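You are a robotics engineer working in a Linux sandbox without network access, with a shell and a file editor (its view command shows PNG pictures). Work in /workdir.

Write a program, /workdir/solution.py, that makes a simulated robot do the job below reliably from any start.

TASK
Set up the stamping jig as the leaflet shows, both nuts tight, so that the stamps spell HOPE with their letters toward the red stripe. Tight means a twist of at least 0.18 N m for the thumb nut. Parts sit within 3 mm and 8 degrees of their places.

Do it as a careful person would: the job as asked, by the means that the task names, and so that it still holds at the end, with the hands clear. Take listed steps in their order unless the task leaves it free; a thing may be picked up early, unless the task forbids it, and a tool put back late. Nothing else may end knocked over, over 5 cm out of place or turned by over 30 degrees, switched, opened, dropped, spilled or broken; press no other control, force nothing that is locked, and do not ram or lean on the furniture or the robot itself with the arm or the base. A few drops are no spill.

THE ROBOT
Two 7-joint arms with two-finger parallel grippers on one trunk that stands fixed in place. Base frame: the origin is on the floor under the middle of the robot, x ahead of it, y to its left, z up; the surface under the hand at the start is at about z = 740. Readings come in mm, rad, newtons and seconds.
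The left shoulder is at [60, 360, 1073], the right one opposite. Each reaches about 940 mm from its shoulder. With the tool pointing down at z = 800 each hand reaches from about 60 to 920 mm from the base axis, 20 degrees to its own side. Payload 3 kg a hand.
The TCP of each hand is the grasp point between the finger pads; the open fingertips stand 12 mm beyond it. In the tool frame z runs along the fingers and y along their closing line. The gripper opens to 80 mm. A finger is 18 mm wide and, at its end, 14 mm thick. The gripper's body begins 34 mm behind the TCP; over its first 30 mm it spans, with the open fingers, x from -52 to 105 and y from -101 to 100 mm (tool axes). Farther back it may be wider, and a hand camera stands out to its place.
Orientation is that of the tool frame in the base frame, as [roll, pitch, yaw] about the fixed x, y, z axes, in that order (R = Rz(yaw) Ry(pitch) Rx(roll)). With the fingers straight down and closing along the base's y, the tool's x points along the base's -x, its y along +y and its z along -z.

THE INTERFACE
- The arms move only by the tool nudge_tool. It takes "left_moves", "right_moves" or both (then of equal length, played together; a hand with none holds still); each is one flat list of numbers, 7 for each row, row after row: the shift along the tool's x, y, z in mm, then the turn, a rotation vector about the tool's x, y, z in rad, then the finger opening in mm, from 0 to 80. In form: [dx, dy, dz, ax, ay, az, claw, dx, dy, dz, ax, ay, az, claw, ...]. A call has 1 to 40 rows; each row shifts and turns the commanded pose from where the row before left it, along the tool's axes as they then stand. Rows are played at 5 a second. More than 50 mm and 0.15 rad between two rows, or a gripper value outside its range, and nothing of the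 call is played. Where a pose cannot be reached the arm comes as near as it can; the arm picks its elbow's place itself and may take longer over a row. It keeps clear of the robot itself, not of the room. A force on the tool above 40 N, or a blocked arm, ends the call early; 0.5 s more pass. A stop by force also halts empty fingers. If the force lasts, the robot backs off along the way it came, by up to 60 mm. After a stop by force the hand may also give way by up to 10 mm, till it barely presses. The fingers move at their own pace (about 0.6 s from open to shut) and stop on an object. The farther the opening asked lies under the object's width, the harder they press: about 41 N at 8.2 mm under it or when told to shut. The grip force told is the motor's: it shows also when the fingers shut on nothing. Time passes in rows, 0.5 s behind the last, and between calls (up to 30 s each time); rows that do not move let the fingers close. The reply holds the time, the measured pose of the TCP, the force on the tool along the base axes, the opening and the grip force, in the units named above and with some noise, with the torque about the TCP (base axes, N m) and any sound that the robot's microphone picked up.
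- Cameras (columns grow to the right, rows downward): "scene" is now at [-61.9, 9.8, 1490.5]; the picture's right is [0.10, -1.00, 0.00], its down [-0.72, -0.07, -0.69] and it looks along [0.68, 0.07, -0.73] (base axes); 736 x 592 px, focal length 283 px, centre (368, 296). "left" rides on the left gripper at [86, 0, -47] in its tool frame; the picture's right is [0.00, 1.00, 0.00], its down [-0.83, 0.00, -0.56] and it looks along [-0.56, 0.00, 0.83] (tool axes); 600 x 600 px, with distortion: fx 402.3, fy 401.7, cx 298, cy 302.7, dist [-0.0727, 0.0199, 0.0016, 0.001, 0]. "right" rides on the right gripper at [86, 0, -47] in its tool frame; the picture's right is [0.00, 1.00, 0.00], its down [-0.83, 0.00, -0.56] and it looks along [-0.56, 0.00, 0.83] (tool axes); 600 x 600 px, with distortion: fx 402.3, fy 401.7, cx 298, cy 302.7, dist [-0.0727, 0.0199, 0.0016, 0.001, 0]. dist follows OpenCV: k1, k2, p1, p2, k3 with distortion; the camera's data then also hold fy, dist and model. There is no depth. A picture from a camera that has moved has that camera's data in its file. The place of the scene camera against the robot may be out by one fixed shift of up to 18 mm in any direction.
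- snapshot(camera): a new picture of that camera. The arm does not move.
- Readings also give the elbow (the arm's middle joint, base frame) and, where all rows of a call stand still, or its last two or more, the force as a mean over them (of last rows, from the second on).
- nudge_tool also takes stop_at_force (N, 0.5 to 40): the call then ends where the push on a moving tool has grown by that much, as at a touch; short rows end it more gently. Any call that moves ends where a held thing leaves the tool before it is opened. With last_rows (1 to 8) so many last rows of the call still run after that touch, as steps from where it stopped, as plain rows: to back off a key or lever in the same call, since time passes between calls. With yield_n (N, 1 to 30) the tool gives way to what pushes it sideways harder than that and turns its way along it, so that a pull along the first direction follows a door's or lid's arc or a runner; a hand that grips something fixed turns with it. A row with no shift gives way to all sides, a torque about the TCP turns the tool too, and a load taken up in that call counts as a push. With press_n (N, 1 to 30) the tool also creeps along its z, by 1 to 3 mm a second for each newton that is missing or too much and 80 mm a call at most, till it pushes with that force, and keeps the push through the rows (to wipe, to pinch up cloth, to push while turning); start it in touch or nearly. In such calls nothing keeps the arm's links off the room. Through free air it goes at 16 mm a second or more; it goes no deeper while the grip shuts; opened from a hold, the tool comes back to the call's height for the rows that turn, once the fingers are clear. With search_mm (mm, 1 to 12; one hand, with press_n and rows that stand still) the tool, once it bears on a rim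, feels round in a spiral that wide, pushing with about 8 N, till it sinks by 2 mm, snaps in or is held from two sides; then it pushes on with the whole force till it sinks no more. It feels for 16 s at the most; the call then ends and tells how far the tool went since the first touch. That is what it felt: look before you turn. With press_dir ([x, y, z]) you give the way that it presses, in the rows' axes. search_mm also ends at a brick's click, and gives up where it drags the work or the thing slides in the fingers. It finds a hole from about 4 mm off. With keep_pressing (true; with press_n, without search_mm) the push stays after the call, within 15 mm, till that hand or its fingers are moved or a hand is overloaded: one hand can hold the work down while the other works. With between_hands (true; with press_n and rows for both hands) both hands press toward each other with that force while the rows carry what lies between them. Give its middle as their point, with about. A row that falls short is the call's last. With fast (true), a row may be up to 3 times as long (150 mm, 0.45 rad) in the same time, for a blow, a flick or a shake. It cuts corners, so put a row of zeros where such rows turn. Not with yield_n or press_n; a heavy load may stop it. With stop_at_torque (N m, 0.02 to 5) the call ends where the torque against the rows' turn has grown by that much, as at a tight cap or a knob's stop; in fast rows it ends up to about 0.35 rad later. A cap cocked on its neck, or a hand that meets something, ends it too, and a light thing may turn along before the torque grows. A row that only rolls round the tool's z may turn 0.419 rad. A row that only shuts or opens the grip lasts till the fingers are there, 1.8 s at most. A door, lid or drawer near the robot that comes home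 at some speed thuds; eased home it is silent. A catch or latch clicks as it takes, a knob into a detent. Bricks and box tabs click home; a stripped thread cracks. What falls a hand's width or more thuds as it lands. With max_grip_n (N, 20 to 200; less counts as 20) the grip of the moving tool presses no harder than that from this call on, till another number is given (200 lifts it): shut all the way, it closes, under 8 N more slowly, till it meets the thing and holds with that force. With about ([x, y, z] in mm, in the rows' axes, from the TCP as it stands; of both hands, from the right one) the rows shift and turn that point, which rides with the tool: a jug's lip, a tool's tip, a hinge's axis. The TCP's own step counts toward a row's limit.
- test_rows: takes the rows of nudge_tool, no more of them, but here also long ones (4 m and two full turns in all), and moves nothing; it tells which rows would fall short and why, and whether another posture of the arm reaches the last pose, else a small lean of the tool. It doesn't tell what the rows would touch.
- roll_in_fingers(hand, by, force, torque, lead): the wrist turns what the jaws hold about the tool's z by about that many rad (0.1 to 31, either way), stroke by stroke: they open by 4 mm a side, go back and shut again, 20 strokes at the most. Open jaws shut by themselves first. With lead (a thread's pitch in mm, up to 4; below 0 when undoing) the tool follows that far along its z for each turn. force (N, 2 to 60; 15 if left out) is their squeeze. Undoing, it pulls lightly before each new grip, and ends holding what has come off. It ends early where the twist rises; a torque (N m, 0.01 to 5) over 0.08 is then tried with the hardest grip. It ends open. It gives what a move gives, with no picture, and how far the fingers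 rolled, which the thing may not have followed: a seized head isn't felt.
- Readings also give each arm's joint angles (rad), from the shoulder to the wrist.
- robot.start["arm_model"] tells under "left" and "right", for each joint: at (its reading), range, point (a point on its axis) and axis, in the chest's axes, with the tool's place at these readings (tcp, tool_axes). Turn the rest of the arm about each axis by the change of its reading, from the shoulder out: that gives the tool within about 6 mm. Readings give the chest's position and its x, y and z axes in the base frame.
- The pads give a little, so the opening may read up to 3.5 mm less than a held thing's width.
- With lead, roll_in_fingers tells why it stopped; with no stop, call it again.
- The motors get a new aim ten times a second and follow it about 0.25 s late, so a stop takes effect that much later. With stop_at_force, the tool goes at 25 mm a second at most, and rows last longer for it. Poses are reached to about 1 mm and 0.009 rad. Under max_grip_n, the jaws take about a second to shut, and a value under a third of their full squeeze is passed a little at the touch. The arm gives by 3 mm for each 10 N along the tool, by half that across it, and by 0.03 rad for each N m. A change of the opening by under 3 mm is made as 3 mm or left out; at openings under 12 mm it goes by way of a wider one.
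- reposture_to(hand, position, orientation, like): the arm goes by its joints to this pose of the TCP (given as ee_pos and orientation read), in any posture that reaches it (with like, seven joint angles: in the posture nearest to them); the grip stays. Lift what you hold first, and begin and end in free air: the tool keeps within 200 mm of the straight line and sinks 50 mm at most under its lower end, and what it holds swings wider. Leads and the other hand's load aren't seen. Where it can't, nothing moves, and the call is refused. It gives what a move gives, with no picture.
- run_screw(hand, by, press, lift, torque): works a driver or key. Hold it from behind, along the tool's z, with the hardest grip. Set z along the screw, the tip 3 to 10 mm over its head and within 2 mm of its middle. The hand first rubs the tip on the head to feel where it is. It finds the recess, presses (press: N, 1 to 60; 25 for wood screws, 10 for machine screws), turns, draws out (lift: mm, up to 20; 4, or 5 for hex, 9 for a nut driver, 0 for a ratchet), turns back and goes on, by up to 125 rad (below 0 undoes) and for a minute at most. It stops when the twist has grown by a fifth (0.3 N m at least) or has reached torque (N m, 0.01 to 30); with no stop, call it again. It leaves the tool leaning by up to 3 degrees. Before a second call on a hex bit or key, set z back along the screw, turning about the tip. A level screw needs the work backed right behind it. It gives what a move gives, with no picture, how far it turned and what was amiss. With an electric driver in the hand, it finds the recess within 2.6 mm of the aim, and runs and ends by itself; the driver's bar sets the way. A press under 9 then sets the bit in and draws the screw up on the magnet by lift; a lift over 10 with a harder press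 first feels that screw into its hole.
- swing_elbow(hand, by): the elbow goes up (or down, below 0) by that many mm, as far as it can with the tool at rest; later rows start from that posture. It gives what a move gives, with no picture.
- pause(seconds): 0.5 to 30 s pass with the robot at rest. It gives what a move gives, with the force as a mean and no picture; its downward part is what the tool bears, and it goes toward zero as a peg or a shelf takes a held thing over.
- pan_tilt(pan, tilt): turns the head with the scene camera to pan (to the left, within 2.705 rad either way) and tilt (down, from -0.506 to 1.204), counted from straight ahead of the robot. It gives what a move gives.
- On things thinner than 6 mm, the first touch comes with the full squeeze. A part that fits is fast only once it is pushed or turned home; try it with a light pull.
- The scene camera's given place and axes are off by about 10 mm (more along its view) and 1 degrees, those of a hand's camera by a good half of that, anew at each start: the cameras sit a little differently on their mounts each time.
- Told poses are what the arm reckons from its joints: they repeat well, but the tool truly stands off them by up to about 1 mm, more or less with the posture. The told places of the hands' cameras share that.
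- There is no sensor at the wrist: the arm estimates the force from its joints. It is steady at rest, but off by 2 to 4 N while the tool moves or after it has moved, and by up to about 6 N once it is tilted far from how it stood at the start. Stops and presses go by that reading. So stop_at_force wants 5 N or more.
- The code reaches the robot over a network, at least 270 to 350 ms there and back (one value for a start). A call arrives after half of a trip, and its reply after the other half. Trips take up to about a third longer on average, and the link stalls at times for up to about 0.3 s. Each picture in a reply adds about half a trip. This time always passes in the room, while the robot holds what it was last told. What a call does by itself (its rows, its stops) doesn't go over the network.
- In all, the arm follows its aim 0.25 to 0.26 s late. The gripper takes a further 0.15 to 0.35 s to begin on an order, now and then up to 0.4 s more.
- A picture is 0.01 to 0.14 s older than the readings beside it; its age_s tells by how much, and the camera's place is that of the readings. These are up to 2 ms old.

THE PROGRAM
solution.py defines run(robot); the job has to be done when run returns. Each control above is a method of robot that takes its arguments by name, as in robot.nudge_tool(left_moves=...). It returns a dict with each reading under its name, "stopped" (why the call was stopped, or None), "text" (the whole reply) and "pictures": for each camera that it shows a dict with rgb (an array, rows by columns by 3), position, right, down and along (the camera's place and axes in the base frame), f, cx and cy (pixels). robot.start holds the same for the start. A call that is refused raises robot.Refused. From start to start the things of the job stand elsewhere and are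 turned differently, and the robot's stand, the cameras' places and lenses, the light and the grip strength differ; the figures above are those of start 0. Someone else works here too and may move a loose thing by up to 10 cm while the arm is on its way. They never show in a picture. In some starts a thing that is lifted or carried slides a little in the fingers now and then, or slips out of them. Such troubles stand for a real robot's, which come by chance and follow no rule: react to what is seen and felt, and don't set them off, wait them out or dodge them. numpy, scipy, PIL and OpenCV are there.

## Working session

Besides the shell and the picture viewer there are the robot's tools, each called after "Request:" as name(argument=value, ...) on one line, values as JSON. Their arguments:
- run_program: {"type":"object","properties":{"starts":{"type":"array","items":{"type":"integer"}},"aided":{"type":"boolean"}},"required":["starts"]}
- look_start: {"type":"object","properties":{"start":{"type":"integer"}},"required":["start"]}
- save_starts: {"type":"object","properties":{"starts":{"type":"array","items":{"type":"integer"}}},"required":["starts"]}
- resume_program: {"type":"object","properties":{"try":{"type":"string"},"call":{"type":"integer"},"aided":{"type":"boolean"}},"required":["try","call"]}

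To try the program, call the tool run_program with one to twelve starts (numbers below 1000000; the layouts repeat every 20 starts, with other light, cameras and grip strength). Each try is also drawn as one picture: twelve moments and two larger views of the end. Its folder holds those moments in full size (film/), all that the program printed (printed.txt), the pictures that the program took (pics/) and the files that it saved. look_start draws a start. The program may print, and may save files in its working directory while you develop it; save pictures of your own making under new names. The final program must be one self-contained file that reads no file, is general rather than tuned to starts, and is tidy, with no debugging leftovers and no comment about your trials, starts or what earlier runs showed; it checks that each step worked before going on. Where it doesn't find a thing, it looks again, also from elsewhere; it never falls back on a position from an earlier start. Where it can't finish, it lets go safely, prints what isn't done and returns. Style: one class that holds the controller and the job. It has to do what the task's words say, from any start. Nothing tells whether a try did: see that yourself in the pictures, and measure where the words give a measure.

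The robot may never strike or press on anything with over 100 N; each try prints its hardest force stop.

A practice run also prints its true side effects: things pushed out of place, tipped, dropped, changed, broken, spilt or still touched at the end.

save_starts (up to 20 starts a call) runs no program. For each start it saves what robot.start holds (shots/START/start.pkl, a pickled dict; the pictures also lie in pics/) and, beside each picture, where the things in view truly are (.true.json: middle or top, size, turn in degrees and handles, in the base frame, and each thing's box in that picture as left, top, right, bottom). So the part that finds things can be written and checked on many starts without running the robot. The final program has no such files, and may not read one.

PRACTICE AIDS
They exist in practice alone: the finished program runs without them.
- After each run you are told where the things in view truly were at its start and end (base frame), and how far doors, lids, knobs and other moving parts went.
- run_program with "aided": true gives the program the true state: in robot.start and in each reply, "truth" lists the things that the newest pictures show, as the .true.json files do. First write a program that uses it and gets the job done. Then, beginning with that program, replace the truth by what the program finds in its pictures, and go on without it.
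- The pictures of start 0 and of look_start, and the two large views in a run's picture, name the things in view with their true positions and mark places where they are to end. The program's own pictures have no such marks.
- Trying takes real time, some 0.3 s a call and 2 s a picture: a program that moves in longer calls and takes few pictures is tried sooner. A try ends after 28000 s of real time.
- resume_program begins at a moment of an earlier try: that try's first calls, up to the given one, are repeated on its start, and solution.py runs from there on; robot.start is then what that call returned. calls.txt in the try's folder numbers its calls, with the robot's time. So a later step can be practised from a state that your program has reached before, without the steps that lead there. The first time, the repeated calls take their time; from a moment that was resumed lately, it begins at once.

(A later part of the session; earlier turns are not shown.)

```bash
cd /workdir && sed -n 1,340p src/p3_job.py
```

```text
# ---------------------------------------------------------------- the robot and the job

WORD = "HOPE"
TORQUE = 0.3
HOVER = 45.0
STILL = [0.0] * 6
PROBES = [(0, 0), (0, 0), (0, 0.8), (0, -0.8), (0.8, 0), (-0.8, 0), (0, 1.6), (0, -1.6), (1.5, 0), (-1.5, 0)]


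class Setback(Exception):
    """A step did not work out; the job looks again and repeats it."""


class StampingJob:
    def __init__(self, robot):
        self.robot = robot
        self.tool = {}
        self.take(robot.start)
        start = robot.start
        self.shoulder = {hand: np.add(start["chest position"], start["arm_model"][hand]["point"][0]) for hand in SIDE}
        self.mount = {hand: inverse(self.tool[hand]) @ read_picture(start["pictures"][hand]).eye for hand in SIDE}
        self.table = TABLE_HEIGHT
        self.camera_offset = {}
        self.opening = dict.fromkeys(SIDE, 80.0)
        self.jig = self.leaflet = self.held = None
        self.parts = []
        self.prepared = False

    # ------------------------------------------------------------ moving

    def take(self, reading):
        self.reading = reading
        for hand in SIDE:
            axes = Rotation.from_euler("xyz", reading[hand + "_orientation"])
            self.tool[hand] = shift(*reading[hand + "_ee_pos"]) @ turn(*axes.as_rotvec())
        return reading

    def play(self, hand, rows, **options):
        """Plays rows; tells whether they ran to their end."""
        for first in range(0, len(rows), 40):
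            moves = [float(value) for row in rows[first:first + 40] for value in (*row, self.opening[hand])]
            reply = self.take(self.robot.nudge_tool(**{hand + "_moves": moves}, **options))
            self.feel_grip(hand)
            if reply["stopped"] or "out of reach" in reply["text"]:
                return False
        return True

    def azimuth(self, hand, tool):
        out = apply(tool, (0, 0, -WRIST)) - self.shoulder[hand]
        return np.arctan2(out[1], out[0])

    def wrist_angle(self, hand, tool):
        """About what the last joint reads at a pose, counted from the middle of its range."""
        return wrap(SIDE[hand] * (heading(tool) - self.azimuth(hand, tool)) + 0.95)

    def spare_reach(self, hand, tool):
        out = (apply(tool, (0, 0, -WRIST)) - self.shoulder[hand]) @ tool[:3, :3]
        return min(FOREARM_REACH - np.hypot(out[2], np.hypot(out[0], out[1]) - 88),
                   60 * (2.7 - abs(self.wrist_angle(hand, tool))))

    def track(self, hand, goals, step=45.0):
        """Poses a row apart from the tool through goals, turning the way that the wrist allows."""
        poses = [self.tool[hand]]
        yaw = self.azimuth(hand, poses[0]) + SIDE[hand] * self.reading[hand + "_joint angles"][6]
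        yaw += wrap(heading(poses[0]) - yaw)
        for goal in goals:
            start = poses[-1]
            end_yaw = self.azimuth(hand, goal) + SIDE[hand] * (self.wrist_angle(hand, goal) - 0.95)
            upright = turn(z=-yaw) @ shift(*-place(start)) @ start
            tipping = twist(inverse(upright) @ turn(z=-end_yaw) @ goal)
            way = place(goal) - place(start)
            count = int(1 + max(length(way) / step, (length(tipping) + abs(end_yaw - yaw)) / 0.148))
            poses += [shift(*place(start) + share * way) @ turn(z=yaw + share * (end_yaw - yaw)) @ upright
                      @ turn(*share * tipping) for share in np.linspace(0, 1, count + 1)[1:]] + [goal]
            yaw = end_yaw
        return poses

    def follow(self, hand, poses, **options):
        steps = [inverse(one) @ other for one, other in zip(poses, poses[1:])]
        return self.play(hand, [[*place(step), *twist(step)] for step in steps], **options)

    def rise(self, hand, by, step=20.0, **options):
        """Moves straight up, or down."""
        heights = np.linspace(0, by, int(abs(by) / step) + 2)
        return self.follow(hand, [shift(z=z) @ self.tool[hand] for z in heights], **options)

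    def lower_to(self, hand, z, step=2.0):
        """Feels its way down to a height; tells how far above it the tool was stopped."""
        for _ in range(4):
            before = self.tool[hand][2, 3]
            if self.rise(hand, z - before, step, stop_at_force=6) or before - self.tool[hand][2, 3] < 1.5:
                break
            if self.tool[hand][2, 3] - z < 3.5:
                break
        return self.tool[hand][2, 3] - z

    def settle(self, hand, goal, keys, within):
        """Brings key points, given in the tool's frame, sideways to where a goal puts them."""
        self.follow(hand, self.track(hand, [goal], 15.0))
        for _ in range(8):
            miss = apply(goal, keys) - apply(self.tool[hand], keys)
            error = inverse(self.tool[hand]) @ goal
            if length(miss[:, :2], axis=1).max() < within and length(twist(error)) < 0.012:
                break
            self.play(hand, [[*0.7 * np.clip(place(error), -20, 20), *0.7 * np.clip(twist(error), -0.1, 0.1)], STILL])

    def grip(self, hand, opening):
        self.opening[hand] = opening
        self.play(hand, [STILL] * 3)
        return self.reading[hand + "_width"]

    def obstacles(self, without=None):
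        if self.jig is None:
            return []
        boxes = [(self.jig, box) for box in FIXTURES]
        boxes += [(self.pose_of(part), KINDS[part.kind].box) for part in self.parts if part is not without and part is not self.held]
        if self.leaflet is None:
            boxes += [(self.jig @ shift(160, y, TABLE_Z) @ LEAFLET_SLOPE, LEAFLET) for y in (-200, 200)]
        else:
            boxes.append((self.leaflet @ LEAFLET_SLOPE, LEAFLET))
        return [(inverse(pose), np.array(box, float)) for pose, box in boxes]

    def clearance(self, tool, opening, obstacles, load=np.zeros((0, 3))):
        """The least gap round the fingers and a load, or 4 mm less than that round the hand; 40 at most."""
        points = np.vstack([HAND, *fingers(opening), load])
        allowance, gap = 4 * (np.arange(len(points)) < len(HAND)), 40.0
        for into, box in obstacles:
            local = apply(into @ tool, points)
            if (local.min(0) < box[:, 1] + gap + 4).all() and (local.max(0) > box[:, 0] - gap - 4).all():
                gap = min(gap, (depth_outside(box, local) - allowance).min())
        return gap

    def travel(self, hand, goal, opening=None):
        """Goes to a pose over everything that is in the way, with the other arm parked."""
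        for other in SIDE:
            if other != hand and length(place(self.tool[other]) - place(self.parking(other))) > 30:
                self.cross(other, self.parking(other), 80.0)
        self.cross(hand, goal, opening)

    def cross(self, hand, goal, opening):
        now, obstacles = self.tool[hand], self.obstacles()
        load = apply(self.held.grip, shell(KINDS[self.held.kind].box, 10)) if self.held else np.zeros((0, 3))
        width = self.reading[hand + "_width"]
        wanted = min(15, *[self.clearance(end, width, obstacles, load) - 1 for end in (now, goal)])
        routes = []
        for up, back in sorted(product((0, 20, 40, 70, 100, 140), (0, 40, 90)), key=sum):
            z = max(now[2, 3], goal[2, 3]) + up
            over = [shift(-back, 0, z - end[2, 3]) @ end for end in (now, goal)]
            stops = [stop for stop, end in zip(over, (now, goal)) if length(place(stop) - place(end)) > 3]
            poses = self.track(hand, stops + [goal])
            checked = self.track(hand, stops + [goal], 20.0)[1:]
            if min(self.spare_reach(hand, pose) for pose in checked) > min(5, self.spare_reach(hand, now) - 1):
                gap = min(self.clearance(pose, width, obstacles, load) for pose in checked)
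                routes.append((gap, poses))
                if gap >= wanted:
                    break
        if not routes or max(gap for gap, _ in routes) < min(0, wanted):
            raise Setback(f"no free way for the {hand} hand")
        if not self.follow(hand, max(routes, key=lambda route: route[0])[1]):
            raise Setback(f"the {hand} hand was stopped on its way")
        if opening is not None and opening != self.opening[hand]:
            self.grip(hand, opening)

    def parking(self, hand):
        return shift(*self.shoulder[hand] + (360, 40 * SIDE[hand], -40)) @ hand_axes(0)

    # ------------------------------------------------------------ looking

    def look(self, hand):
        view = read_picture(self.robot.snapshot(camera=hand)["pictures"][hand])
        view.tool = self.tool[hand] = view.eye @ inverse(self.mount[hand])
        view.eye = view.eye @ self.camera_offset.get(hand, np.eye(4))
        for finger in fingers(self.reading[hand + "_width"]):
            cover(view, apply(view.tool, finger), 6 if hand in self.camera_offset else 25)
        return view

    def look_at(self, hand, target, yaw, tilt, distance):
        """Looks at a point of the jig's frame, from as near to the pose asked as reach and obstacles allow."""
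        axes, obstacles = turn(z=heading(self.jig)) @ hand_axes(yaw, tilt), self.obstacles()
        target = shift(*apply(self.jig, target))
        tool = target @ shift(*-apply(axes @ self.mount[hand], (0, 0, distance))) @ axes
        for _ in range(80):
            wrist = self.wrist_angle(hand, tool)
            if abs(wrist) > 2.4:
                tool = target @ turn(z=-0.1 * SIDE[hand] * np.sign(wrist)) @ inverse(target) @ tool
            elif self.spare_reach(hand, tool) < 15:
                inward = (self.shoulder[hand] - place(tool)) * (1, 1, 0)
                tool = shift(*5 * inward / length(inward)) @ tool
            elif self.clearance(tool, 80, obstacles) < 20:
                tool = shift(-2, 0, 5) @ tool
            else:
                self.travel(hand, tool, 80.0)
                return self.look(hand)
        raise Setback(f"no place to look from with the {hand} hand")

    def find_jig(self):
        """Finds the jig roughly, with the head's camera or else from above with the hands'."""
        table = shift(650, 0, self.table - TABLE_Z)
        pictures = [self.robot.start["pictures"]["scene"]]
        for pan in (0.0, 0.4, -0.4, None):
            self.jig = guess_jig(read_picture(pictures.pop()), table, (280, 380, 0.7), 7000)
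            if self.jig is not None:
                return
            if pan is not None:
                for hand in SIDE:
                    self.cross(hand, self.parking(hand), 80.0)
                self.take(self.robot.pan_tilt(pan=pan, tilt=0.8))
                pictures.append(self.robot.snapshot(camera="scene")["pictures"]["scene"])
        for hand in SIDE:
            self.travel(hand, shift(520, 120 * SIDE[hand], self.table + 320) @ hand_axes(0, 0.15), 80.0)
            self.jig = guess_jig(self.look(hand), table, (280, 380, 0.7), 7000)
            if self.jig is not None:
                return
        raise Setback("the jig is not in sight")

    def calibrate(self, hand):
        """Learns how a hand's camera sits on its mount, from several views of the bare jig."""
        self.camera_offset.pop(hand, None)
        views = [self.look_at(hand, (-20, 0, 15), 0, 0, 260)]
        jig = guess_jig(views[0], self.jig, (120, 120, 0.3), 2000)
        if jig is None:
            self.jig = None
            raise Setback("the jig is not where it seemed to be")
        self.jig = jig
        for yaw, tilt, distance in [(0.8, -0.2, 180), (0, 0.3, 160), (-0.8, -0.35, 190), (-2.2, -0.1, 190), (-1.57, 0.25, 170)]:
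            views.append(self.look_at(hand, (-20, 0, 15), SIDE[hand] * yaw, tilt, distance))
        offset, jig, found = hand_eye(views, self.jig)
        if found < 0.6:
            raise Setback(f"the {hand} camera's pictures of the jig do not agree")
        self.camera_offset[hand], self.jig = offset, jig

    def pose_of(self, part):
        return self.tool[part.hand] @ part.grip if part is self.held else self.jig @ part.pose

    def hidden(self, view, subject=None):
        """A copy of a view in which the parts hide what lies behind them: the board, or else a given part."""
        def beyond(points):
            local, outline = apply(inverse(self.pose_of(subject)), points), KINDS[subject.kind].edges[:, 0]
            return np.hstack([local < outline.min(0) + 1, local > outline.max(0) - 1]).all(0)

        view = SimpleNamespace(**{**vars(view), "open": view.open.copy()})
        for part in self.parts:
            points = apply(self.pose_of(part), corners(KINDS[part.kind].box))
            if subject is None or part is not subject and not (beyond(points) & ~beyond([place(view.eye)])).any():
                cover(view, points, 4)
        return view

    def follow_jig(self, view):
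        """Measures the jig anew, since the board that carries it lies loose."""
        top = (self.seated("guide") or self.seated("plate") or [None])[0]
        marks = np.vstack([LABEL, STRIPE, ANVIL if top is None else carried(top.pose, KINDS[top.kind].edges)])
        view = self.hidden(view, top)
        jig, found = refine(marks, [view], self.jig, (2, 2, 1e-3, 1e-5, 1e-5, 0.02), (10, 6, 4, 3, 2, 2))
        if found < 0.5:
            jig = guess_jig(view, self.jig, (110, 110, 0.3), 2000)
            if jig is not None:
                jig, found = refine(marks, [view], jig, (4, 4, 1e-3, 1e-5, 1e-5, 0.03), (14, 10, 6, 4, 3, 2, 2))
        log("   jig found", found)
        if found < 0.5:
            raise Setback("the jig is not seen well enough")
        self.jig = jig

    def survey(self, hand, wide=False):
        """Pictures of a hand's half of the board and of the table round it."""
        side = SIDE[hand]
        looks = [((50, 180, 0), -QUARTER, 0.3, 280), ((20, 190, 0), 0, 0.15, 300), ((30, 0, 0), 0, 0.15, 300)]
        if wide:
            looks += [((-90, 100, 0), 0, 0.3, 280), ((0, 320, 0), 0, 0.2, 300), ((110, 120, 0), -2.2, 0.2, 240),
                      ((100, 200, 0), -0.7, 0.1, 220)]
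        return [self.look_at(hand, (x, side * y, z), side * yaw, tilt, distance) for (x, y, z), yaw, tilt, distance in looks]

    def behind_leaflet(self, point):
        x, y, _ = apply(inverse(self.leaflet), point) if self.leaflet is not None else (-1, 0, 0)
        return x > 0 and abs(y) < 330

    def find_loose(self, views):
        """Finds the plate, the guide and the nuts that are not yet on the jig, by their round holes."""
        self.parts = [part for part in self.parts if part.seated or part.kind == "stamp"]
        fixed = [self.hidden(view) for view in views]
        for view in fixed:
            cover(view, apply(self.jig, corners([(55, 75), RACK[1], (22, 22)])), 0)
        holes = [[hole for hole in dark_holes(view, self.jig @ shift(z=14)) if not self.behind_leaflet(hole[0])] for view in fixed]

        def known(view, point):
            return any(depth_outside(KINDS[part.kind].box, apply(inverse(pose), at_height(view, point, pose[2, 3]))) < 3
                       for part in self.parts for pose in [self.pose_of(part)] if part.kind != "stamp")

        def showing(point):
            return [view for view in fixed if sample(view.open, project(view, point[None]))[0]]

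        def note(kind, pose, found):
            if found > 0.65 and -12 < (inverse(self.jig) @ pose)[2, 3] < 80:
                self.parts.append(new_part(kind, self.levelled(kind, inverse(self.jig) @ pose), found))
                return True

        for view, spots in zip(fixed, holes):
            for (one, _), (other, _) in combinations(spots, 2):
                if 105 < length(one - other) < 150 and not known(view, one) and not known(view, other):
                    for kind in ("guide", "plate"):
                        near = showing((one + other) / 2) or [view]
                        pose = guess_bar(kind, view, near, one, other)
                        if pose is not None and note(kind, *refine(KINDS[kind].edges, near, pose, (3, 3, 3, 0.05, 0.1, 0.05))):
                            break
        for view, spots in zip(fixed, holes):
            for hole, colour in spots:
                if warmth(colour) > 0.3 and colour[1] > 0.55 * colour[0] and not known(view, hole):
                    near = showing(hole) or [view]
                    note("nut", *refine(KINDS["nut"].edges, near, guess_nut(view, near, hole), (2, 2, 3, 0.2, 0.2, 1e-3), (3, 2, 2)))

    @staticmethod
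    def levelled(kind, pose):
        """A pose without the slight lean that is only an error of measuring."""
        flat = lean(pose) < (0.15 if kind == "nut" else 0.06)
        return shift(*place(pose)) @ turn(z=heading(pose)) if flat else pose

    def loose(self, kind):
        return sorted((part for part in self.parts if part.kind == kind and not part.seated), key=lambda part: -part.found)

    def need(self, kind):
        """The loose parts of a kind; looks for them if none is known."""
        for wide in (False, True):
            if not self.loose(kind):
                self.find_loose([view for hand in SIDE for view in self.survey(hand, wide)])
        if not self.loose(kind):
            raise Setback(f"no {kind} is in sight")
        return self.loose(kind)

    def read_stamps(self, hand):
        """Finds the stamps in the rack and reads their letters."""
        self.parts = [part for part in self.parts if part.kind != "stamp"]
        stamps = [new_part("stamp", shift(65, y, 72)) for y in RACK_SLOTS]
        self.parts += stamps
        view = self.look_at(hand, (65, np.mean(RACK_SLOTS), 55), 0, -0.25, 170)
        for stamp in stamps:
            if not self.measure(stamp, view):
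                raise Setback("a stamp is not in the rack")
        matches = np.array([[letter_match(view, self.pose_of(stamp), letter) for letter in WORD] for stamp in stamps])
        order = max(permutations(range(len(WORD))), key=lambda order: matches[range(len(WORD)), order].sum())
```

```bash
cd /workdir && sed -n 340,680p src/p3_job.py; cat src/dev.py
```

```text
        order = max(permutations(range(len(WORD))), key=lambda order: matches[range(len(WORD)), order].sum())
        if matches[range(len(WORD)), order].mean() < 0.5:
            raise Setback("the letters cannot be read")
        for stamp, index in zip(stamps, order):
            stamp.letter = index

    def measure(self, part, view):
        """Measures a part anew near where it was; tells whether it is there."""
        edges, pose, view = KINDS[part.kind].edges, self.pose_of(part), self.hidden(view, part)
        upright = lean(part.pose) < 0.01
        spin = 1e-3 if part.kind == "nut" else 0.02 if part.kind == "stamp" and upright else 0.06
        reach = 2 if part.kind == "stamp" and upright else 6
        start, _ = climb(lambda trials: edge_merit(edges, [view], [nudged(pose, (x, y, 0, 0, 0, a)) for x, y, a in trials], 2.5),
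                         (reach, reach, spin), 150, 4)
        tip = 0.01 if upright else 0.04
        pose, part.found = refine(edges, [view], nudged(pose, (*start[:2], 0, 0, 0, start[2])), (2, 2, 0.3, tip, tip, spin), (4, 3, 2, 2))
        there = part.found > KINDS[part.kind].sure
        if there:
            part.pose = self.levelled(part.kind, inverse(self.jig) @ pose)
        return there

    def check_grip(self, hand, view):
        """Measures how the held part sits in the fingers; it may have slid along them or turned between them."""
        part = self.held
        edges = CLOSE_EDGES.get(part.kind, KINDS[part.kind].edges)
        view = self.hidden(view, part)
        sunk = part.kind == "stamp" and any(depth_outside(box, apply(inverse(self.jig) @ self.pose_of(part), (0, 0, -68))) < 0
                                            for box in (RACK, GUIDE_BOX))
        if sunk:
            edges = STAMP_HEAD

        def fitted(grip, spread, reaches):
            values, found = fit(edges, [view], lambda values: [inverse(view.eye) @ view.tool @ nudged(np.eye(4), values) @ grip],
                                np.array(spread), reaches)
            return nudged(np.eye(4), values) @ grip, found

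        def slid(x, z, pitch):
            return shift(x, 0, z + PAD) @ turn(y=pitch) @ shift(z=-PAD) @ part.grip

        kept, found_kept = fitted(part.grip, (1.5, 0.4, 0.02, 0.003, 0.001, 0.003), (6, 4, 3, 2))
        slide, _ = climb(lambda trials: edge_merit(edges, [view], [view.tool @ slid(*trial) for trial in trials], 3), (14, 20, 0.01 if sunk else 0.4), 3000)
        moved, found_moved = max((fitted(grip, (1.5, 0.4, 1.5, 0.003, 0.001 if sunk else 0.04, 0.003), (10, 6, 4, 3, 2)) for grip in (slid(*slide), kept)),
                                 key=lambda result: result[1])
        log(f"   kept {found_kept:.2f} moved {found_moved:.2f} {place(moved)}")
        part.grip, part.found = (moved, found_moved) if found_moved > found_kept + 0.12 else (kept, found_kept)
        if part.found < 0.35:
            raise Setback(f"the {part.kind} is not seen well in the fingers")

    def forget(self, part):
        self.parts = [other for other in self.parts if other is not part]

    def feel_grip(self, hand):
        """Notices when the held part has left the fingers."""
        part = self.held
        if part and self.reading[hand + "_width"] < 2 * KINDS[part.kind].box[0][1] - 4.5:
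            self.forget(part)
            self.held = None
            raise Setback(f"the {part.kind} slipped out of the fingers")

    # ------------------------------------------------------------ handling

    def plan_grasp(self, hand, part, seat=None, upright=False):
        """The best grasp (tool pose in the part's frame), its opening and merit; the merit is above 0 if it can be done.

        With a seat, in the jig's frame, the grasp must also serve for setting the part there.
        """
        kind, pose, obstacles = KINDS[part.kind], self.pose_of(part), self.obstacles(part)
        round_part = part.kind == "nut"
        ends = [pose] + ([self.jig @ seat] if seat is not None and not round_part else [])
        width = 2 * kind.box[0][1]
        spread = np.array([np.pi if round_part else 0, 0 if upright else 1.1 if round_part else 0.5,
                           0.6 if round_part and not upright else 0, 30 if part.kind in ("plate", "guide") else 0, 1, 1])

        def grasp(trial):
            yaw, tilt, roll, along, height, narrow = np.clip(trial, -1, 1) * spread
            axes = hand_axes(yaw - SIDE[hand] * QUARTER, tilt, roll)
            pivot = shift(0, along, np.interp(abs(height), (0, 1), kind.hold))
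            cost = 2 * abs(tilt) + 6 * abs(roll) + abs(along) / 20 + abs(height) / 2 + abs(narrow) / 2 + abs(yaw) / 20
            return pivot @ axes @ shift(z=-PAD), width + 14 - 8 * abs(narrow), cost

        def merit(trial):
            tool, opening, cost = grasp(trial)
            spare = min(self.spare_reach(hand, shift(z=z) @ end @ tool) for end in ends for z in (0, HOVER))
            if spare < 0:
                return spare - 100
            gap = self.clearance(ends[0] @ tool, opening, obstacles)
            if gap > 0:
                gap = min(gap, self.clearance(shift(z=HOVER / 2) @ ends[0] @ tool, opening, obstacles),
                          *[self.clearance(end @ tool, width + 6, obstacles) for end in ends[1:]])
            return 5 * min(gap - 0.5, (spare - 6) / 5, 1.5) + (4 - min(cost, 8) / 2) * (gap > 0.5 and spare > 6)

        trial = np.zeros(6)
        best = merit(trial)
        if best < 11:
            trial, best = climb(lambda trials: np.array([merit(t) for t in trials]), spread > 0, 500 if round_part else 120, 6 if round_part else 3)
        return *grasp(trial)[:2], best

    def pick(self, hand, part, grasp, opening):
        """Looks at a part from over it, takes it and lifts it."""
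        before = self.pose_of(part)
        self.travel(hand, shift(z=HOVER) @ before @ grasp, opening)
        if not self.measure(part, self.look(hand)):
            self.forget(part)
            raise Setback(f"the {part.kind} is not where it was")
        pose = self.pose_of(part)
        tool = pose @ grasp
        if length(place(pose) - place(before)) > 3 and self.clearance(tool, opening, self.obstacles(part)) < 0.5:
            raise Setback(f"the {part.kind} has shifted")
        self.settle(hand, shift(z=20) @ tool, np.zeros((1, 3)), 0.7)
        if self.lower_to(hand, tool[2, 3], 4.0) > 3:
            self.rise(hand, HOVER)
            self.forget(part)
            raise Setback(f"the fingers met something beside the {part.kind}")
        width = self.grip(hand, 0.0)
        if abs(width - 2 * KINDS[part.kind].box[0][1] + 0.5) > 3.5:
            self.grip(hand, opening)
            self.rise(hand, HOVER)
            self.forget(part)
            raise Setback(f"the fingers missed the {part.kind}")
        self.held, part.hand, part.grip = part, hand, self.squared(inverse(self.tool[hand]) @ pose, part.kind)
        self.rise(hand, 25, 5.0)
        self.rise(hand, HOVER - 25)
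        self.check_grip(hand, self.look(hand))

    @staticmethod
    def squared(grip, kind):
        """A part's pose in the tool's frame after the closing fingers have centred and squared it."""
        across = grip[1, :3] * ((1, 1, 0) if kind == "nut" else (1, 0, 0))
        swing = np.cross(grip[:3, :3] @ across / length(across), (0, 1, 0))
        pad = shift(z=PAD)
        grip = pad @ turn(*swing) @ inverse(pad) @ grip
        return shift(y=-grip[1, 3]) @ grip

    def insert(self, hand, seat):
        """Carries the held part over its seat (in the jig's frame) and lowers it home, still holding it."""
        part = self.held
        kind = KINDS[part.kind]

        def goal(x=0.0, y=0.0, z=0.0):
            return self.jig @ shift(x, y, z) @ seat @ inverse(part.grip)

        self.travel(hand, goal(z=kind.way_in + 12))
        for probe in PROBES:
            view = self.look(hand)
            self.check_grip(hand, view)
            self.follow_jig(view)
            self.settle(hand, goal(*probe, kind.way_in + 4), apply(part.grip, kind.keys), 0.3)
            self.lower_to(hand, goal(z=-2.5)[2, 3])
            view = self.look(hand)
            self.check_grip(hand, view)
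            miss = apply(view.tool @ part.grip, kind.keys) - apply(self.jig @ seat, kind.keys)
            if abs(miss).max() < 2.5:
                return
            self.rise(hand, goal(z=kind.way_in + 10)[2, 3] - self.tool[hand][2, 3], 4.0)
            self.settle(hand, goal(z=kind.way_in + 10), np.zeros((1, 3)), 2.0)
        raise Setback(f"the {part.kind} does not go in")

    def release(self, hand, lift=HOVER):
        part = self.held
        part.pose = inverse(self.jig) @ self.tool[hand] @ part.grip
        self.grip(hand, self.reading[hand + "_width"] + 10)
        self.held = None
        if lift:
            self.rise(hand, lift)

    def put_back(self):
        """Sets the held part down where it was taken from."""
        part = self.held
        self.rise(part.hand, 20, 5.0, stop_at_force=10)
        self.insert(part.hand, part.pose)
        self.release(part.hand)

    def mount_part(self, part, seat, hands):
        """Takes a plate, guide or stamp with the hand that can, and sets it in its seat."""
        for hand in hands:
            if part.kind != "stamp" and np.cos(heading(part.pose)) < 0:
                part.pose = part.pose @ turn(z=np.pi)
            grasp, opening, merit = self.plan_grasp(hand, part, seat)
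            if merit > 0:
                break
        else:
            raise Setback(f"the {part.kind} cannot be reached")
        self.pick(hand, part, grasp, opening)
        self.insert(hand, seat)
        self.release(hand)
        part.pose = seat
        view = self.look(hand)
        self.follow_jig(view)
        if not self.measure(part, view) or length(place(part.pose) - place(seat)) > 3:
            self.forget(part)
            raise Setback(f"the {part.kind} has not stayed in its seat")
        part.pose, part.seated = seat, True

    def set_aside(self, hand):
        """Puts the held nut down level, on a free spot that both hands reach."""
        part, obstacles, choices = self.held, self.obstacles(), []
        now = self.tool[hand] @ part.grip
        for x, y, yaw, level in product((-55, -20, 15), (-190, -150, -115, 115), np.arange(-2.4, 2.5, 0.4), (1.0, 0.7, 0.4)):
            spot = self.jig @ shift(x, y, 14)
            pitch = np.arctan2(part.grip[0, 2], -part.grip[2, 2])
            axes = hand_axes(yaw, -level * pitch)
            low = apply(axes @ part.grip, corners(KINDS["nut"].box) * (1, 0, 1))
            tool = shift(*place(spot) - (*low.mean(0)[:2], low[:, 2].min() + 14)) @ axes
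            again = [self.spare_reach(other, spot @ hand_axes(-side * QUARTER)) for other, side in SIDE.items()]
            if min(self.spare_reach(hand, tool), *again) > 12:
                choices.append((length(place(tool) - place(now)) / 100 + abs(wrap(yaw - heading(self.tool[hand]))) + 9 * (1 - level), tool, spot))
        for _, tool, spot in sorted(choices, key=lambda choice: choice[0]):
            room = min(depth_outside(box, apply(into, place(spot))) for into, box in obstacles[2:])
            if room > 30 and self.clearance(shift(z=1) @ tool, 40, obstacles) > 0:
                self.travel(hand, shift(z=25) @ tool)
                self.check_grip(hand, self.look(hand))
                self.lower_to(hand, tool[2, 3] - 3)
                self.release(hand)
                part.pose = inverse(self.jig) @ spot
                self.find_loose([self.look_at(hand, place(part.pose), heading(self.tool[hand]), 0.15, 200)])
                return
        raise Setback("no free spot to put the nut down")

    def mount_nut(self):
        """Starts a nut on a free stud and runs it down; one that lies awkwardly is first put in a better place."""
        taken = [part.pose[1, 3] for part in self.parts if part.kind == "nut" and part.seated]
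        studs = [y for y in STUDS if all(abs(y - other) > 20 for other in taken)]
        for _ in range(4):
            nuts = self.need("nut")[:len(studs)]
            for nut, hand, y in product(nuts, ("right", "left"), studs[::-1]):
                seat = shift(0, y, NUT_START_Z)
                if lean(nut.pose) < 0.01 and self.spare_reach(hand, self.jig @ seat @ hand_axes(0)) > 12:
                    nut.pose = shift(*place(nut.pose))
                    grasp, opening, merit = self.plan_grasp(hand, nut, upright=True)
                    if merit > 0:
                        self.pick(hand, nut, grasp, opening)
                        return self.screw_on(hand, nut, seat)
            for nut, hand in product(nuts, ("right", "left")):
                grasp, opening, merit = self.plan_grasp(hand, nut)
                if merit > 0:
                    self.pick(hand, nut, grasp, opening)
                    self.set_aside(hand)
                    break
            else:
                raise Setback("no nut can be reached")
        raise Setback("no nut lies so that it can be screwed on")

    def screw_on(self, hand, nut, seat):
        """Sets the held nut on a stud and turns it until the thread holds it."""
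        seat = seat @ turn(z=-SIDE[hand] * QUARTER - heading(seat @ inverse(nut.grip)))
        for _ in range(3):
            self.insert(hand, seat)
            self.play(hand, [[0, 0, 0, 0, 0, 0.2]] * 12, press_n=4, about=[float(nut.grip[0, 3]), 0.0, 0.0])
            before = self.tool[hand][2, 3]
            if not self.rise(hand, 6, 1.0, stop_at_force=6) and self.tool[hand][2, 3] - before < 2.5:
                self.release(hand, 0)
                nut.pose, nut.seated = seat, True
                return self.tighten(hand, nut)
            self.rise(hand, 12)
        raise Setback("the nut does not catch the thread")

    def tighten(self, hand, nut):
        """Runs a started nut down its stud and tightens it, with the open fingers round it."""
        for _ in range(6):
            around = self.jig @ shift(*place(nut.pose) + (0, 0, 1.5)) @ hand_axes(-SIDE[hand] * QUARTER)
            self.grip(hand, 44.0)
            self.settle(hand, around, np.zeros((1, 3)), 0.6)
            self.follow_jig(self.look(hand))
            reply = self.take(self.robot.roll_in_fingers(hand=hand, by=31, force=60, torque=TORQUE, lead=PITCH))
            self.look(hand)
            log("TRUTH", [(t["centre"], t["yaw"], t["tilt"]) for t in self.robot.truth if "nut" in t["name"]])
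            nut.pose = shift(0, nut.pose[1, 3], max(NUT_HOME_Z, nut.pose[2, 3] - PITCH * reply["fingers rolled"] / (2 * np.pi)))
            if reply["stopped"]:
                break
        nut.pose, nut.tight = shift(0, nut.pose[1, 3], NUT_HOME_Z), True
        self.grip(hand, 44.0)
        self.rise(hand, HOVER)
        self.follow(hand, self.track(hand, [shift(z=HOVER) @ around]))

    def mount_stamp(self, stamp):
        seat = shift(0, SOCKETS[stamp.letter], ANVIL_Z + 73.5)
        self.mount_part(stamp, seat, ("right", "left"))

    # ------------------------------------------------------------ the job

    def prepare(self):
        if self.jig is None:
            self.find_jig()
        views = []
        for hand in ("right", "left"):
            if hand not in self.camera_offset:
                self.calibrate(hand)
            if hand == "right":
                self.read_stamps(hand)
            views += self.survey(hand)
        self.leaflet = guess_leaflet([self.hidden(view) for view in views], self.jig)
        self.find_loose(views)
        self.prepared = True

    def seated(self, kind):
        return [part for part in self.parts if part.kind == kind and part.seated]

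    def step(self):
        """Does the next thing that is not done; tells whether there was one."""
        if self.held:
            self.put_back()
        elif not self.prepared:
            self.prepare()
        elif not self.seated("plate"):
            self.mount_part(self.need("plate")[0], PLATE_SEAT, ("left", "right"))
        elif not self.seated("guide"):
            self.mount_part(self.need("guide")[0], GUIDE_SEAT, ("left", "right"))
        elif len(self.seated("nut")) < len(STUDS):
            self.mount_nut()
        elif len(self.seated("stamp")) < len(WORD):
            if len(self.loose("stamp")) + len(self.seated("stamp")) < 4:
                [self.survey(hand, True) for hand in SIDE]
                return False
            self.mount_stamp(min(self.need("stamp"), key=lambda stamp: stamp.letter))
        else:
            return False
        return True

    def run(self):
        setbacks = 0
        while setbacks < 4:
            try:
                if not self.step():
                    break
            except Setback as why:
                print(why)
                setbacks += 1
        for hand in SIDE:
            self.cross(hand, self.parking(hand), 80.0)


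TABLE_HEIGHT = 740.0


# ================================================================ development wrapper
import pickle, time, traceback, os
np.set_printoptions(suppress=True, precision=2, linewidth=200)
LOG = open("log.txt", "w", buffering=1)
def log(*a): print(*a, file=LOG)
def brief(x):
    if isinstance(x, np.ndarray) and x.shape == (4, 4): return f"<{place(x).round(1)} yaw{np.degrees(heading(x)):.1f} lean{np.degrees(lean(x)):.1f}>"
    if hasattr(x, "kind"): return f"{x.kind}{'' if x.letter is None else WORD[x.letter]}{brief(x.pose)}"
    if isinstance(x, SimpleNamespace): return f"view{getattr(x, 'n', '')}"
    if isinstance(x, (list, tuple)): return "(" + ",".join(brief(v) for v in x[:8]) + ")"
    if isinstance(x, (float, np.floating)): return f"{x:.2f}"
    if isinstance(x, np.ndarray) and x.size > 8: return "arr"
    return str(x).replace("\n", "")
class Tap:
    def __init__(s, robot, n=0):
        s.r = robot; s.n = n; s.start = robot.start; s.Refused = robot.Refused; s.t = 0; s.truth = []
    def __getattr__(s, name):
        def call(**kw):
            out = getattr(s.r, name)(**kw); s.n += 1; s.t = out.get("time_s", s.t)
            if name == "snapshot": s.pic = out["pictures"]; s.truth = out.get("truth", [])
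            else:
                h = kw.get("hand") or ("left" if "left_moves" in kw else "right")
                ex = {k: v for k, v in out.items() if not k.startswith(("left_", "right_", "chest", "head", "left j", "right j", "stopped in")) and k not in ("stopped", "text", "time_s", "truth", "pictures")}
                o = {k: v for k, v in kw.items() if "moves" not in k}
                log(f"        #{s.n} t{s.t} {name[:5]} {h[0]} rows{len(kw.get(h + '_moves', [])) // 7} {o or ''} p{out[h + '_ee_pos']} F{out[h + '_force']} T{out[h + '_wrist_torque']} w{out[h + '_width']}/{out[h + '_finger_force']} q7 {out[h + '_joint angles'][6]}", (out["stopped"] or "")[:70], ex or "")
            return out
        return call
DEPTH = [0]
def traced(name, fn):
    def wrapper(self, *a, **k):
        ind = " " * DEPTH[0]; log(f"{ind}> {name}{brief(a)} #{self.robot.n}"); DEPTH[0] += 1; t0 = time.process_time()
        if name in SAVE: pickle.dump({k: v for k, v in vars(self).items() if k != "robot"}, open(f"state{self.robot.n}_{name}.pkl", "wb"))
        try: out = fn(self, *a, **k)
        except Setback as e: log(f"{ind}! {name}: {e}"); raise
        finally: DEPTH[0] -= 1
        extra = ""
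        if name == "check_grip": extra = f"grip {place(self.held.grip)} pitch {np.degrees(np.arctan2(self.held.grip[0, 2], -self.held.grip[2, 2])):.1f} roll {np.degrees(self.held.grip[1, 2]):.1f} found {self.held.found:.2f} at {brief(inverse(self.jig) @ a[1].tool @ self.held.grip)} " + truth_of(self, self.held.kind, a[1].tool @ self.held.grip)
        if name == "measure": extra = f"{a[0].found:.2f} " + brief(a[0]) + truth_of(self, a[0].kind, self.pose_of(a[0]))
        if name in ("follow_jig", "calibrate", "find_jig"): extra = brief(self.jig)
        if name in ("find_loose", "read_stamps"): extra = " ".join(brief(p) + f"{p.found:.2f}" for p in self.parts if not p.seated and (p.kind == "stamp") == (name == "read_stamps"))
        log(f"{ind}< {name} {brief(out) if out is not None else ''} {extra} cpu{time.process_time() - t0:.1f}")
        return out
    return wrapper
def truth_of(self, kind, pose):
    mid = apply(pose, (0, 0, KINDS[kind].box[2][0] / 2)); ts = [t for t in self.robot.truth if t["name"].endswith(kind)]
    if not ts: return ""
    t = min(ts, key=lambda t: length(mid - t["centre"]))
    return f" ERR{(mid - t['centre']).round(1)} tilt{t['tilt']} yaw{t['yaw']}"
SAVE = ("step", "insert", "mount_part", "mount_nut", "screw_on", "tighten", "check_grip", "measure", "follow_jig", "find_loose", "mount_stamp", "recover")
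SKIP = ("take", "play", "azimuth", "wrist_angle", "spare_reach", "track", "follow", "rise", "obstacles", "clearance", "parking", "pose_of", "hidden", "behind_leaflet", "loose", "look", "look_at", "cross", "grip", "travel", "run", "seated", "forget", "feel_grip")
for _n, _f in list(vars(StampingJob).items()):
    if type(_f).__name__ == "function" and not _n.startswith("_") and _n not in SKIP: setattr(StampingJob, _n, traced(_n, _f))
_look = StampingJob.look
def look(self, hand):
    view = _look(self, hand); view.n = self.robot.n
    pic = dict(self.robot.pic[hand]); pic["rgb"] = cv2.imencode(".png", pic["rgb"])[1]
    pickle.dump(dict(pic=pic, hand=hand, truth=self.robot.truth, reading={k: v for k, v in self.reading.items() if k != "pictures"}), open(f"view{view.n}.pkl", "wb"))
    return view
StampingJob.look = look
RESUME = None
def run(robot):
    try:
        if "arm_model" in robot.start: StampingJob(Tap(robot)).run()
        else:
            job = StampingJob.__new__(StampingJob); vars(job).update(pickle.load(open(RESUME[0], "rb")))
            job.robot = Tap(robot, int(RESUME[0].split("state")[1].split("_")[0]))
            exec(RESUME[1])
    except Exception as e:
        log(traceback.format_exc()); print("EXC", repr(e))
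```

```bash
cd /workdir && cat rp.py t6.py sm.py lg.sh mock.py build.sh; diff keep/src014/p3_job.py src/p3_job.py; diff keep/src014/p2_models.py src/p2_models.py
```

```text
import pickle, glob, os, re, sys
exec(compile(''.join(open(f'/workdir/src/{n}.py').read() for n in ('p1_geom', 'p2_models', 'p3_job')), 'job', 'exec'))
np.set_printoptions(suppress=True, precision=2, linewidth=200)
def log(*a): pass
def rd(d): return glob.glob(f'/workdir/runs/{d}')[0] if '/' not in d else d
def states(d, name='*'): return sorted(glob.glob(f'{rd(d)}/state*_{name}.pkl'), key=lambda f: (int(re.search(r'state(\d+)', f)[1]), os.path.getmtime(f)))
def load(f):
    job = StampingJob.__new__(StampingJob); vars(job).update(pickle.load(open(f, 'rb'))); job.dir = os.path.dirname(f); job.n = int(re.search(r'state(\d+)', f)[1]); return job
def getview(job, n=None):
    n = n or job.n
    v = pickle.load(open(f'{job.dir}/view{n}.pkl', 'rb')); pic = v['pic']; pic['rgb'] = cv2.imdecode(pic['rgb'], 1)
    job.robot = SimpleNamespace(snapshot=lambda camera: dict(pictures={camera: pic}))
    if 'reading' in v: job.reading = v['reading']
    view = job.look(v['hand']); view.truth = v['truth']; view.hand = v['hand']; view.rgb = pic['rgb']; view.n = n
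    return view
def draw(view, shapes=(), scale=2, crop=None, mask=True):
    im = cv2.resize(view.rgb[..., ::-1], None, fx=scale, fy=scale, interpolation=cv2.INTER_CUBIC)
    if mask:
        cs, _ = cv2.findContours(cv2.resize(view.open, None, fx=scale, fy=scale, interpolation=cv2.INTER_NEAREST), cv2.RETR_LIST, cv2.CHAIN_APPROX_SIMPLE); cv2.drawContours(im, cs, -1, (255, 0, 255), 1)
    allp = []
    for (shape, pose), col in zip(shapes, [(0, 255, 0), (0, 0, 255), (255, 255, 0), (0, 255, 255)] * 9):
        px, ac, seen = edge_pixels(view, carried(inverse(view.eye) @ pose, shape))
        for p in px[seen]: cv2.circle(im, tuple(((p + .5) * scale - .5).round().astype(int)), 1, col, -1); allp.append(p)
    if crop and allp:
        lo = np.maximum(np.min(allp, 0) - crop, 0) * scale; hi = (np.max(allp, 0) + crop) * scale; im = im[int(lo[1]):int(hi[1]), int(lo[0]):int(hi[0])]
    return im
def sheet(ims, path, cols=3, size=500):
    out = []
    for im in ims:
        k = size / max(im.shape[:2]); im = cv2.resize(im, None, fx=k, fy=k, interpolation=cv2.INTER_AREA); c = np.zeros((size, size, 3), np.uint8); c[:im.shape[0], :im.shape[1]] = im[:size, :size]; out.append(c)
    out += [0 * out[0]] * (-len(out) % cols)
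    cv2.imwrite(path, np.vstack([np.hstack(out[i:i + cols]) for i in range(0, len(out), cols)]))
from rp import *
import rp, collections
rp.log=lambda *a: out.append(' '.join(map(str,a)))
E=collections.defaultdict(list)
for d in sorted(glob.glob('/workdir/runs/'+sys.argv[1]+'*')):
    g=None; last=None
    for f in states(d,'check_grip'):
        job=load(f); P=job.held; out=[]
        key=(P.kind,P.letter,tuple(place(P.pose).round()))
        if key==last: P.grip=g
        last=key; g0=P.grip
        v=getview(job)
        try: job.check_grip(v.hand,v)
        except Setback as e: print(d[-2:],job.n,e,out)
        g=P.grip
        mid=apply(v.tool@g,(0,0,KINDS[P.kind].box[2][0]/2))
        t=min([t for t in v.truth if P.kind in t['name']],key=lambda t:length(mid-t['centre']))
        e=mid-t['centre']; dl=np.degrees(lean(v.tool@g))-t['tilt']; E[P.kind].append((*e,dl,P.found))
        if abs(e).max()>1.9 or abs(dl)>1.8 or P.found<.5: print(d[-2:],job.n,P.kind,place(g0),place(g),e.round(1),round(dl,1),out[0])
for k,e in E.items(): print(k,len(e),np.mean(e,0),np.std(e,0),np.min(e,0)[-1])
import sys,glob,re
for d in sorted(glob.glob(f'/workdir/runs/{sys.argv[1]}*'),key=lambda d:int(d.split('start')[1])):
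    L=open(d+'/log.txt').read().split('\n'); ev=[]; n=0; lows=None; kind=''
    for i,l in enumerate(L):
        s=l.strip(); m=re.match(r'#(\d+) ',s)
        if m: n=int(m[1])
        if s.startswith('> pick('): kind=re.search(r',(\w+)<',s)[1]; ev.append('|'+kind[:1]+kind[5:6]*(kind.startswith('stamp'))+s[7].upper().lower())
        if s.startswith('> insert'): lows=0
        if s.startswith('> lower_to') and lows is not None: lows+=1
        if s.startswith(('< insert','! insert')):
            if lows>1: ev.append(f'PROBE{lows}#{n}')
            lows=None
        if s.startswith('> set_aside'): ev.append('aside')
        if s.startswith('! step'): ev.append(f'!!#{n} '+s[8:])
        m=re.match(r'kept (\S+) moved (\S+)',s)
        if m and float(m[2])>float(m[1])+.12: ev.append(f'slide#{n}')
        if ' roll_' in s:
            r=re.search(r"rolled': ([\d.]+)",s); ev.append(f"r{float(r[1]):.0f}"+('T' if 'rose to' in s else 'S'+re.search(r'about ([\d.]+)',s)[1] if 'about' in s else ''))
        if s.startswith('Traceback'): ev.append('TRACE')
    T='\n'.join(L); jf=[float(x) for x in re.findall(r'jig found (\S+)',T)]; gf=[float(x) for x in re.findall(r'< check_grip.*?found (\S+)',T)]
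    print(d.split('/')[-1][4:],' '.join(ev),f'jig{min(jf or [1]):.2f} grip{min(gf or [1]):.2f}')
# compact log: lg.sh run [from-regex] [to-regex]
sed -n "/${2:-.}/,/${3:-ZZZZ}/p" /workdir/runs/$1/log.txt | grep -v "^ *> \(check_grip\|follow_jig\|settle\|lower_to\|measure\|plan_grasp\|step\|release\|need\)" | sed 's/  */ /g; s/ nudge//; s/ rows/ r/; s/cpu[0-9.]*//; s/{.stopped in row.*//; s/, /,/g; s/: the force on the tool changed by as.*/ TOUCH/; s/stopped in row/row/; s/ (\(left\|right\) hand)//; s/{.stop_at_force.: 6}/saf/; s/ lean0.0//g; s/ yaw-\?0.0>/>/g' | grep -v "^ \?< \(settle\|release\|pick\|insert\|step\|mount_[a-z]*\) *\(True\)\? *$" | cut -c1-${W:-180}
"""Kinematic stand-in for the robot with perfect perception: checks the planning only."""
import sys, os, pickle, json, glob, numpy as np, runpy
os.makedirs('/tmp/mock', exist_ok=True); os.chdir('/tmp/mock')
src = ''.join(open(f'/workdir/src/{n}.py').read() for n in ('p1_geom', 'p2_models', 'p3_job'))
exec(compile(src, 'job', 'exec'))
open('/tmp/mock/job', 'w').write(src)
def log(*a): pass
LAY = pickle.load(open('/workdir/layouts.pkl', 'rb'))
class Mock:
    class Refused(Exception): pass
    def __init__(s, n):
        s.start = pickle.load(open(f'/workdir/shots/{n}/start.pkl', 'rb')); s.t = 0; s.n = 0
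        s.pose = {h: shift(*s.start[h + '_ee_pos']) @ turn(*Rotation.from_euler('xyz', s.start[h + '_orientation']).as_rotvec()) for h in SIDE}
        s.w = dict(left=80., right=80.); s.q7 = {h: s.start[h + '_joint angles'][6] for h in SIDE}; s.job = None; s.worst = 99
    def read(s, **k):
        out = dict(stopped=None, text='', time_s=s.t, **k)
        for h in SIDE:
            out[h + '_ee_pos'] = place(s.pose[h]).tolist(); out[h + '_orientation'] = Rotation.from_matrix(s.pose[h][:3, :3]).as_euler('xyz').tolist()
            out[h + '_width'] = s.w[h]; out[h + '_joint angles'] = [0] * 6 + [s.q7[h]]
        return out
    def nudge_tool(s, left_moves=None, right_moves=None, **o):
        h = 'left' if left_moves else 'right'; rows = np.reshape(left_moves or right_moves, (-1, 7)); assert 1 <= len(rows) <= 40
        for r in rows:
            assert length(r[:3]) <= 50 and (length(r[3:6]) <= 0.15 or (length(r[3:5]) == 0 and abs(r[5]) <= .419)) and 0 <= r[6] <= 80, r
            s.pose[h] = nudged(s.pose[h], r); s.t += .2
            q = SIDE[h] * (heading(s.pose[h]) - s.job.azimuth(h, s.pose[h])) + .15; s.q7[h] += wrap(q - s.q7[h])
            assert -3.65 < s.q7[h] < 2.08, ('q7', h, s.q7[h])
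            s.worst = min(s.worst, s.job.spare_reach(h, s.pose[h]))
            s.w[h] = r[6] if r[6] > 0 else s.width
        s.t += .9; s.n += 1
        if 'stop_at_force' in o and s.job.held: s.pose[h] = shift(z=2.4) @ s.pose[h]
        out = s.read()
        if 'stop_at_force' in o and s.job.held: out['stopped'] = 'force'
        return out
    def roll_in_fingers(s, **k): s.t += 150; out = s.read(); out['stopped'] = 'the twist at the wrist rose to the torque asked for'; return out
    def pause(s, **k): return s.read()
def make(n, lay=None):
    lay = lay or LAY[n]; robot = Mock(n); robot.truth = []
    class J(StampingJob):
        def look(s, hand): robot.t += .4; return SimpleNamespace(tool=s.tool[hand])
        def find_jig(s): s.jig = lay['jig']
        def hidden(s, view, but=None): return view
        def follow_jig(s, view): pass
        def measure(s, part, view): return True
        def check_grip(s, hand, view): pass
        def find_loose(s, views):
            if not getattr(s, 'once', 0): s.parts += [new_part(k, p.copy(), 1) for k, p in lay['parts']]; s.once = 1
        def pick(s, hand, part, grasp, opening):
            robot.width = 2 * KINDS[part.kind].box[0][1]
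            s.said.append(f"{part.kind[0]}{hand[0].upper()}" + (f"(yaw{np.degrees(heading(s.pose_of(part) @ grasp)):.0f},lean{np.degrees(lean(s.pose_of(part) @ grasp)):.0f},o{opening:.0f})" if abs(lean(grasp)) > .02 or part.kind == 'nut' else ''))
            return StampingJob.pick(s, hand, part, grasp, opening)
    g = globals()
    g['guess_jig'] = lambda *a: lay['jig']; g['hand_eye'] = lambda *a: (np.eye(4), lay['jig'], 1); g['guess_leaflet'] = lambda *a: lay['leaflet']
    g['letter_match'] = lambda view, pose, letter: float(letter == dict(zip(RACK_SLOTS, 'OEHP'))[round((inverse(lay['jig']) @ pose)[1, 3])])
    job = J(robot); robot.job = job; job.said = []
    return job, robot
if __name__ == '__main__':
    import traceback, time
    for n in map(int, sys.argv[1:]) if sys.argv[1:] else sorted(LAY):
        job, robot = make(n); t0 = time.time(); res = 'ok'
        try: job.run()
        except Setback as e: res = 'SETBACK ' + str(e) + ' ' + '>'.join(f.name for f in traceback.extract_tb(e.__traceback__)[2:])
        print(n, res, f't{robot.t:.0f} calls{robot.n} spare{robot.worst:.0f} cpu{time.time() - t0:.0f}', ' '.join(job.said), flush=True)
cd /workdir/src; cat p1_geom.py p2_models.py p3_job.py ${1:-dev.py} > ../solution.py; python -m py_compile ../solution.py
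175d174
<         view.frame = view.open.copy()
236c235
<         return self.jig @ part.pose
---
>         return self.tool[part.hand] @ part.grip if part is self.held else self.jig @ part.pose
246c245
<             points = apply(view.tool @ part.grip if part is self.held else self.pose_of(part), corners(KINDS[part.kind].box))
---
>             points = apply(self.pose_of(part), corners(KINDS[part.kind].box))
366c365,369
<         view = SimpleNamespace(**{**vars(view), "open": view.frame})
---
>         view = self.hidden(view, part)
>         sunk = part.kind == "stamp" and any(depth_outside(box, apply(inverse(self.jig) @ self.pose_of(part), (0, 0, -68))) < 0
>                                             for box in (RACK, GUIDE_BOX))
>         if sunk:
>             edges = STAMP_HEAD
377,378c380,381
<         slide, _ = climb(lambda trials: edge_merit(edges, [view], [view.tool @ slid(*trial) for trial in trials], 3), (12, 12, 0.4), 1500)
<         moved, found_moved = max((fitted(grip, (1.5, 0.4, 1.5, 0.003, 0.04, 0.003), (10, 6, 4, 3, 2)) for grip in (slid(*slide), kept)),
---
>         slide, _ = climb(lambda trials: edge_merit(edges, [view], [view.tool @ slid(*trial) for trial in trials], 3), (14, 20, 0.01 if sunk else 0.4), 3000)
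>         moved, found_moved = max((fitted(grip, (1.5, 0.4, 1.5, 0.003, 0.001 if sunk else 0.04, 0.003), (10, 6, 4, 3, 2)) for grip in (slid(*slide), kept)),
55c55
< STAMP_HEAD = np.vstack([rectangle(0, 0, 0, 5.9, 5.9, 1.5), square_bar(0, -27.8, 2), carried(LETTER_FACE, rectangle(0, 0, 0, 8, 5, 2))])
---
> STAMP_HEAD = np.vstack([rectangle(0, 0, 0, 5.6, 5.6, 1.5), square_bar(0, -27.8, 2), carried(LETTER_FACE, rectangle(0, 0, 0, 8, 5, 2))])
74c74
<                "stamp": np.vstack([STAMP_HEAD, square_bar(-28, -64, 4), square_bar(-64, -72, 2, end=3.6)])}
---
>                "stamp": np.vstack([STAMP_HEAD, square_bar(-28, -63.8, 4), square_bar(-63.8, -72, 2, end=3.5)])}
75a76
> GUIDE_BOX = [(-13, 13), (-72, 72), (ANVIL_Z, ANVIL_Z + 21.5)]
```

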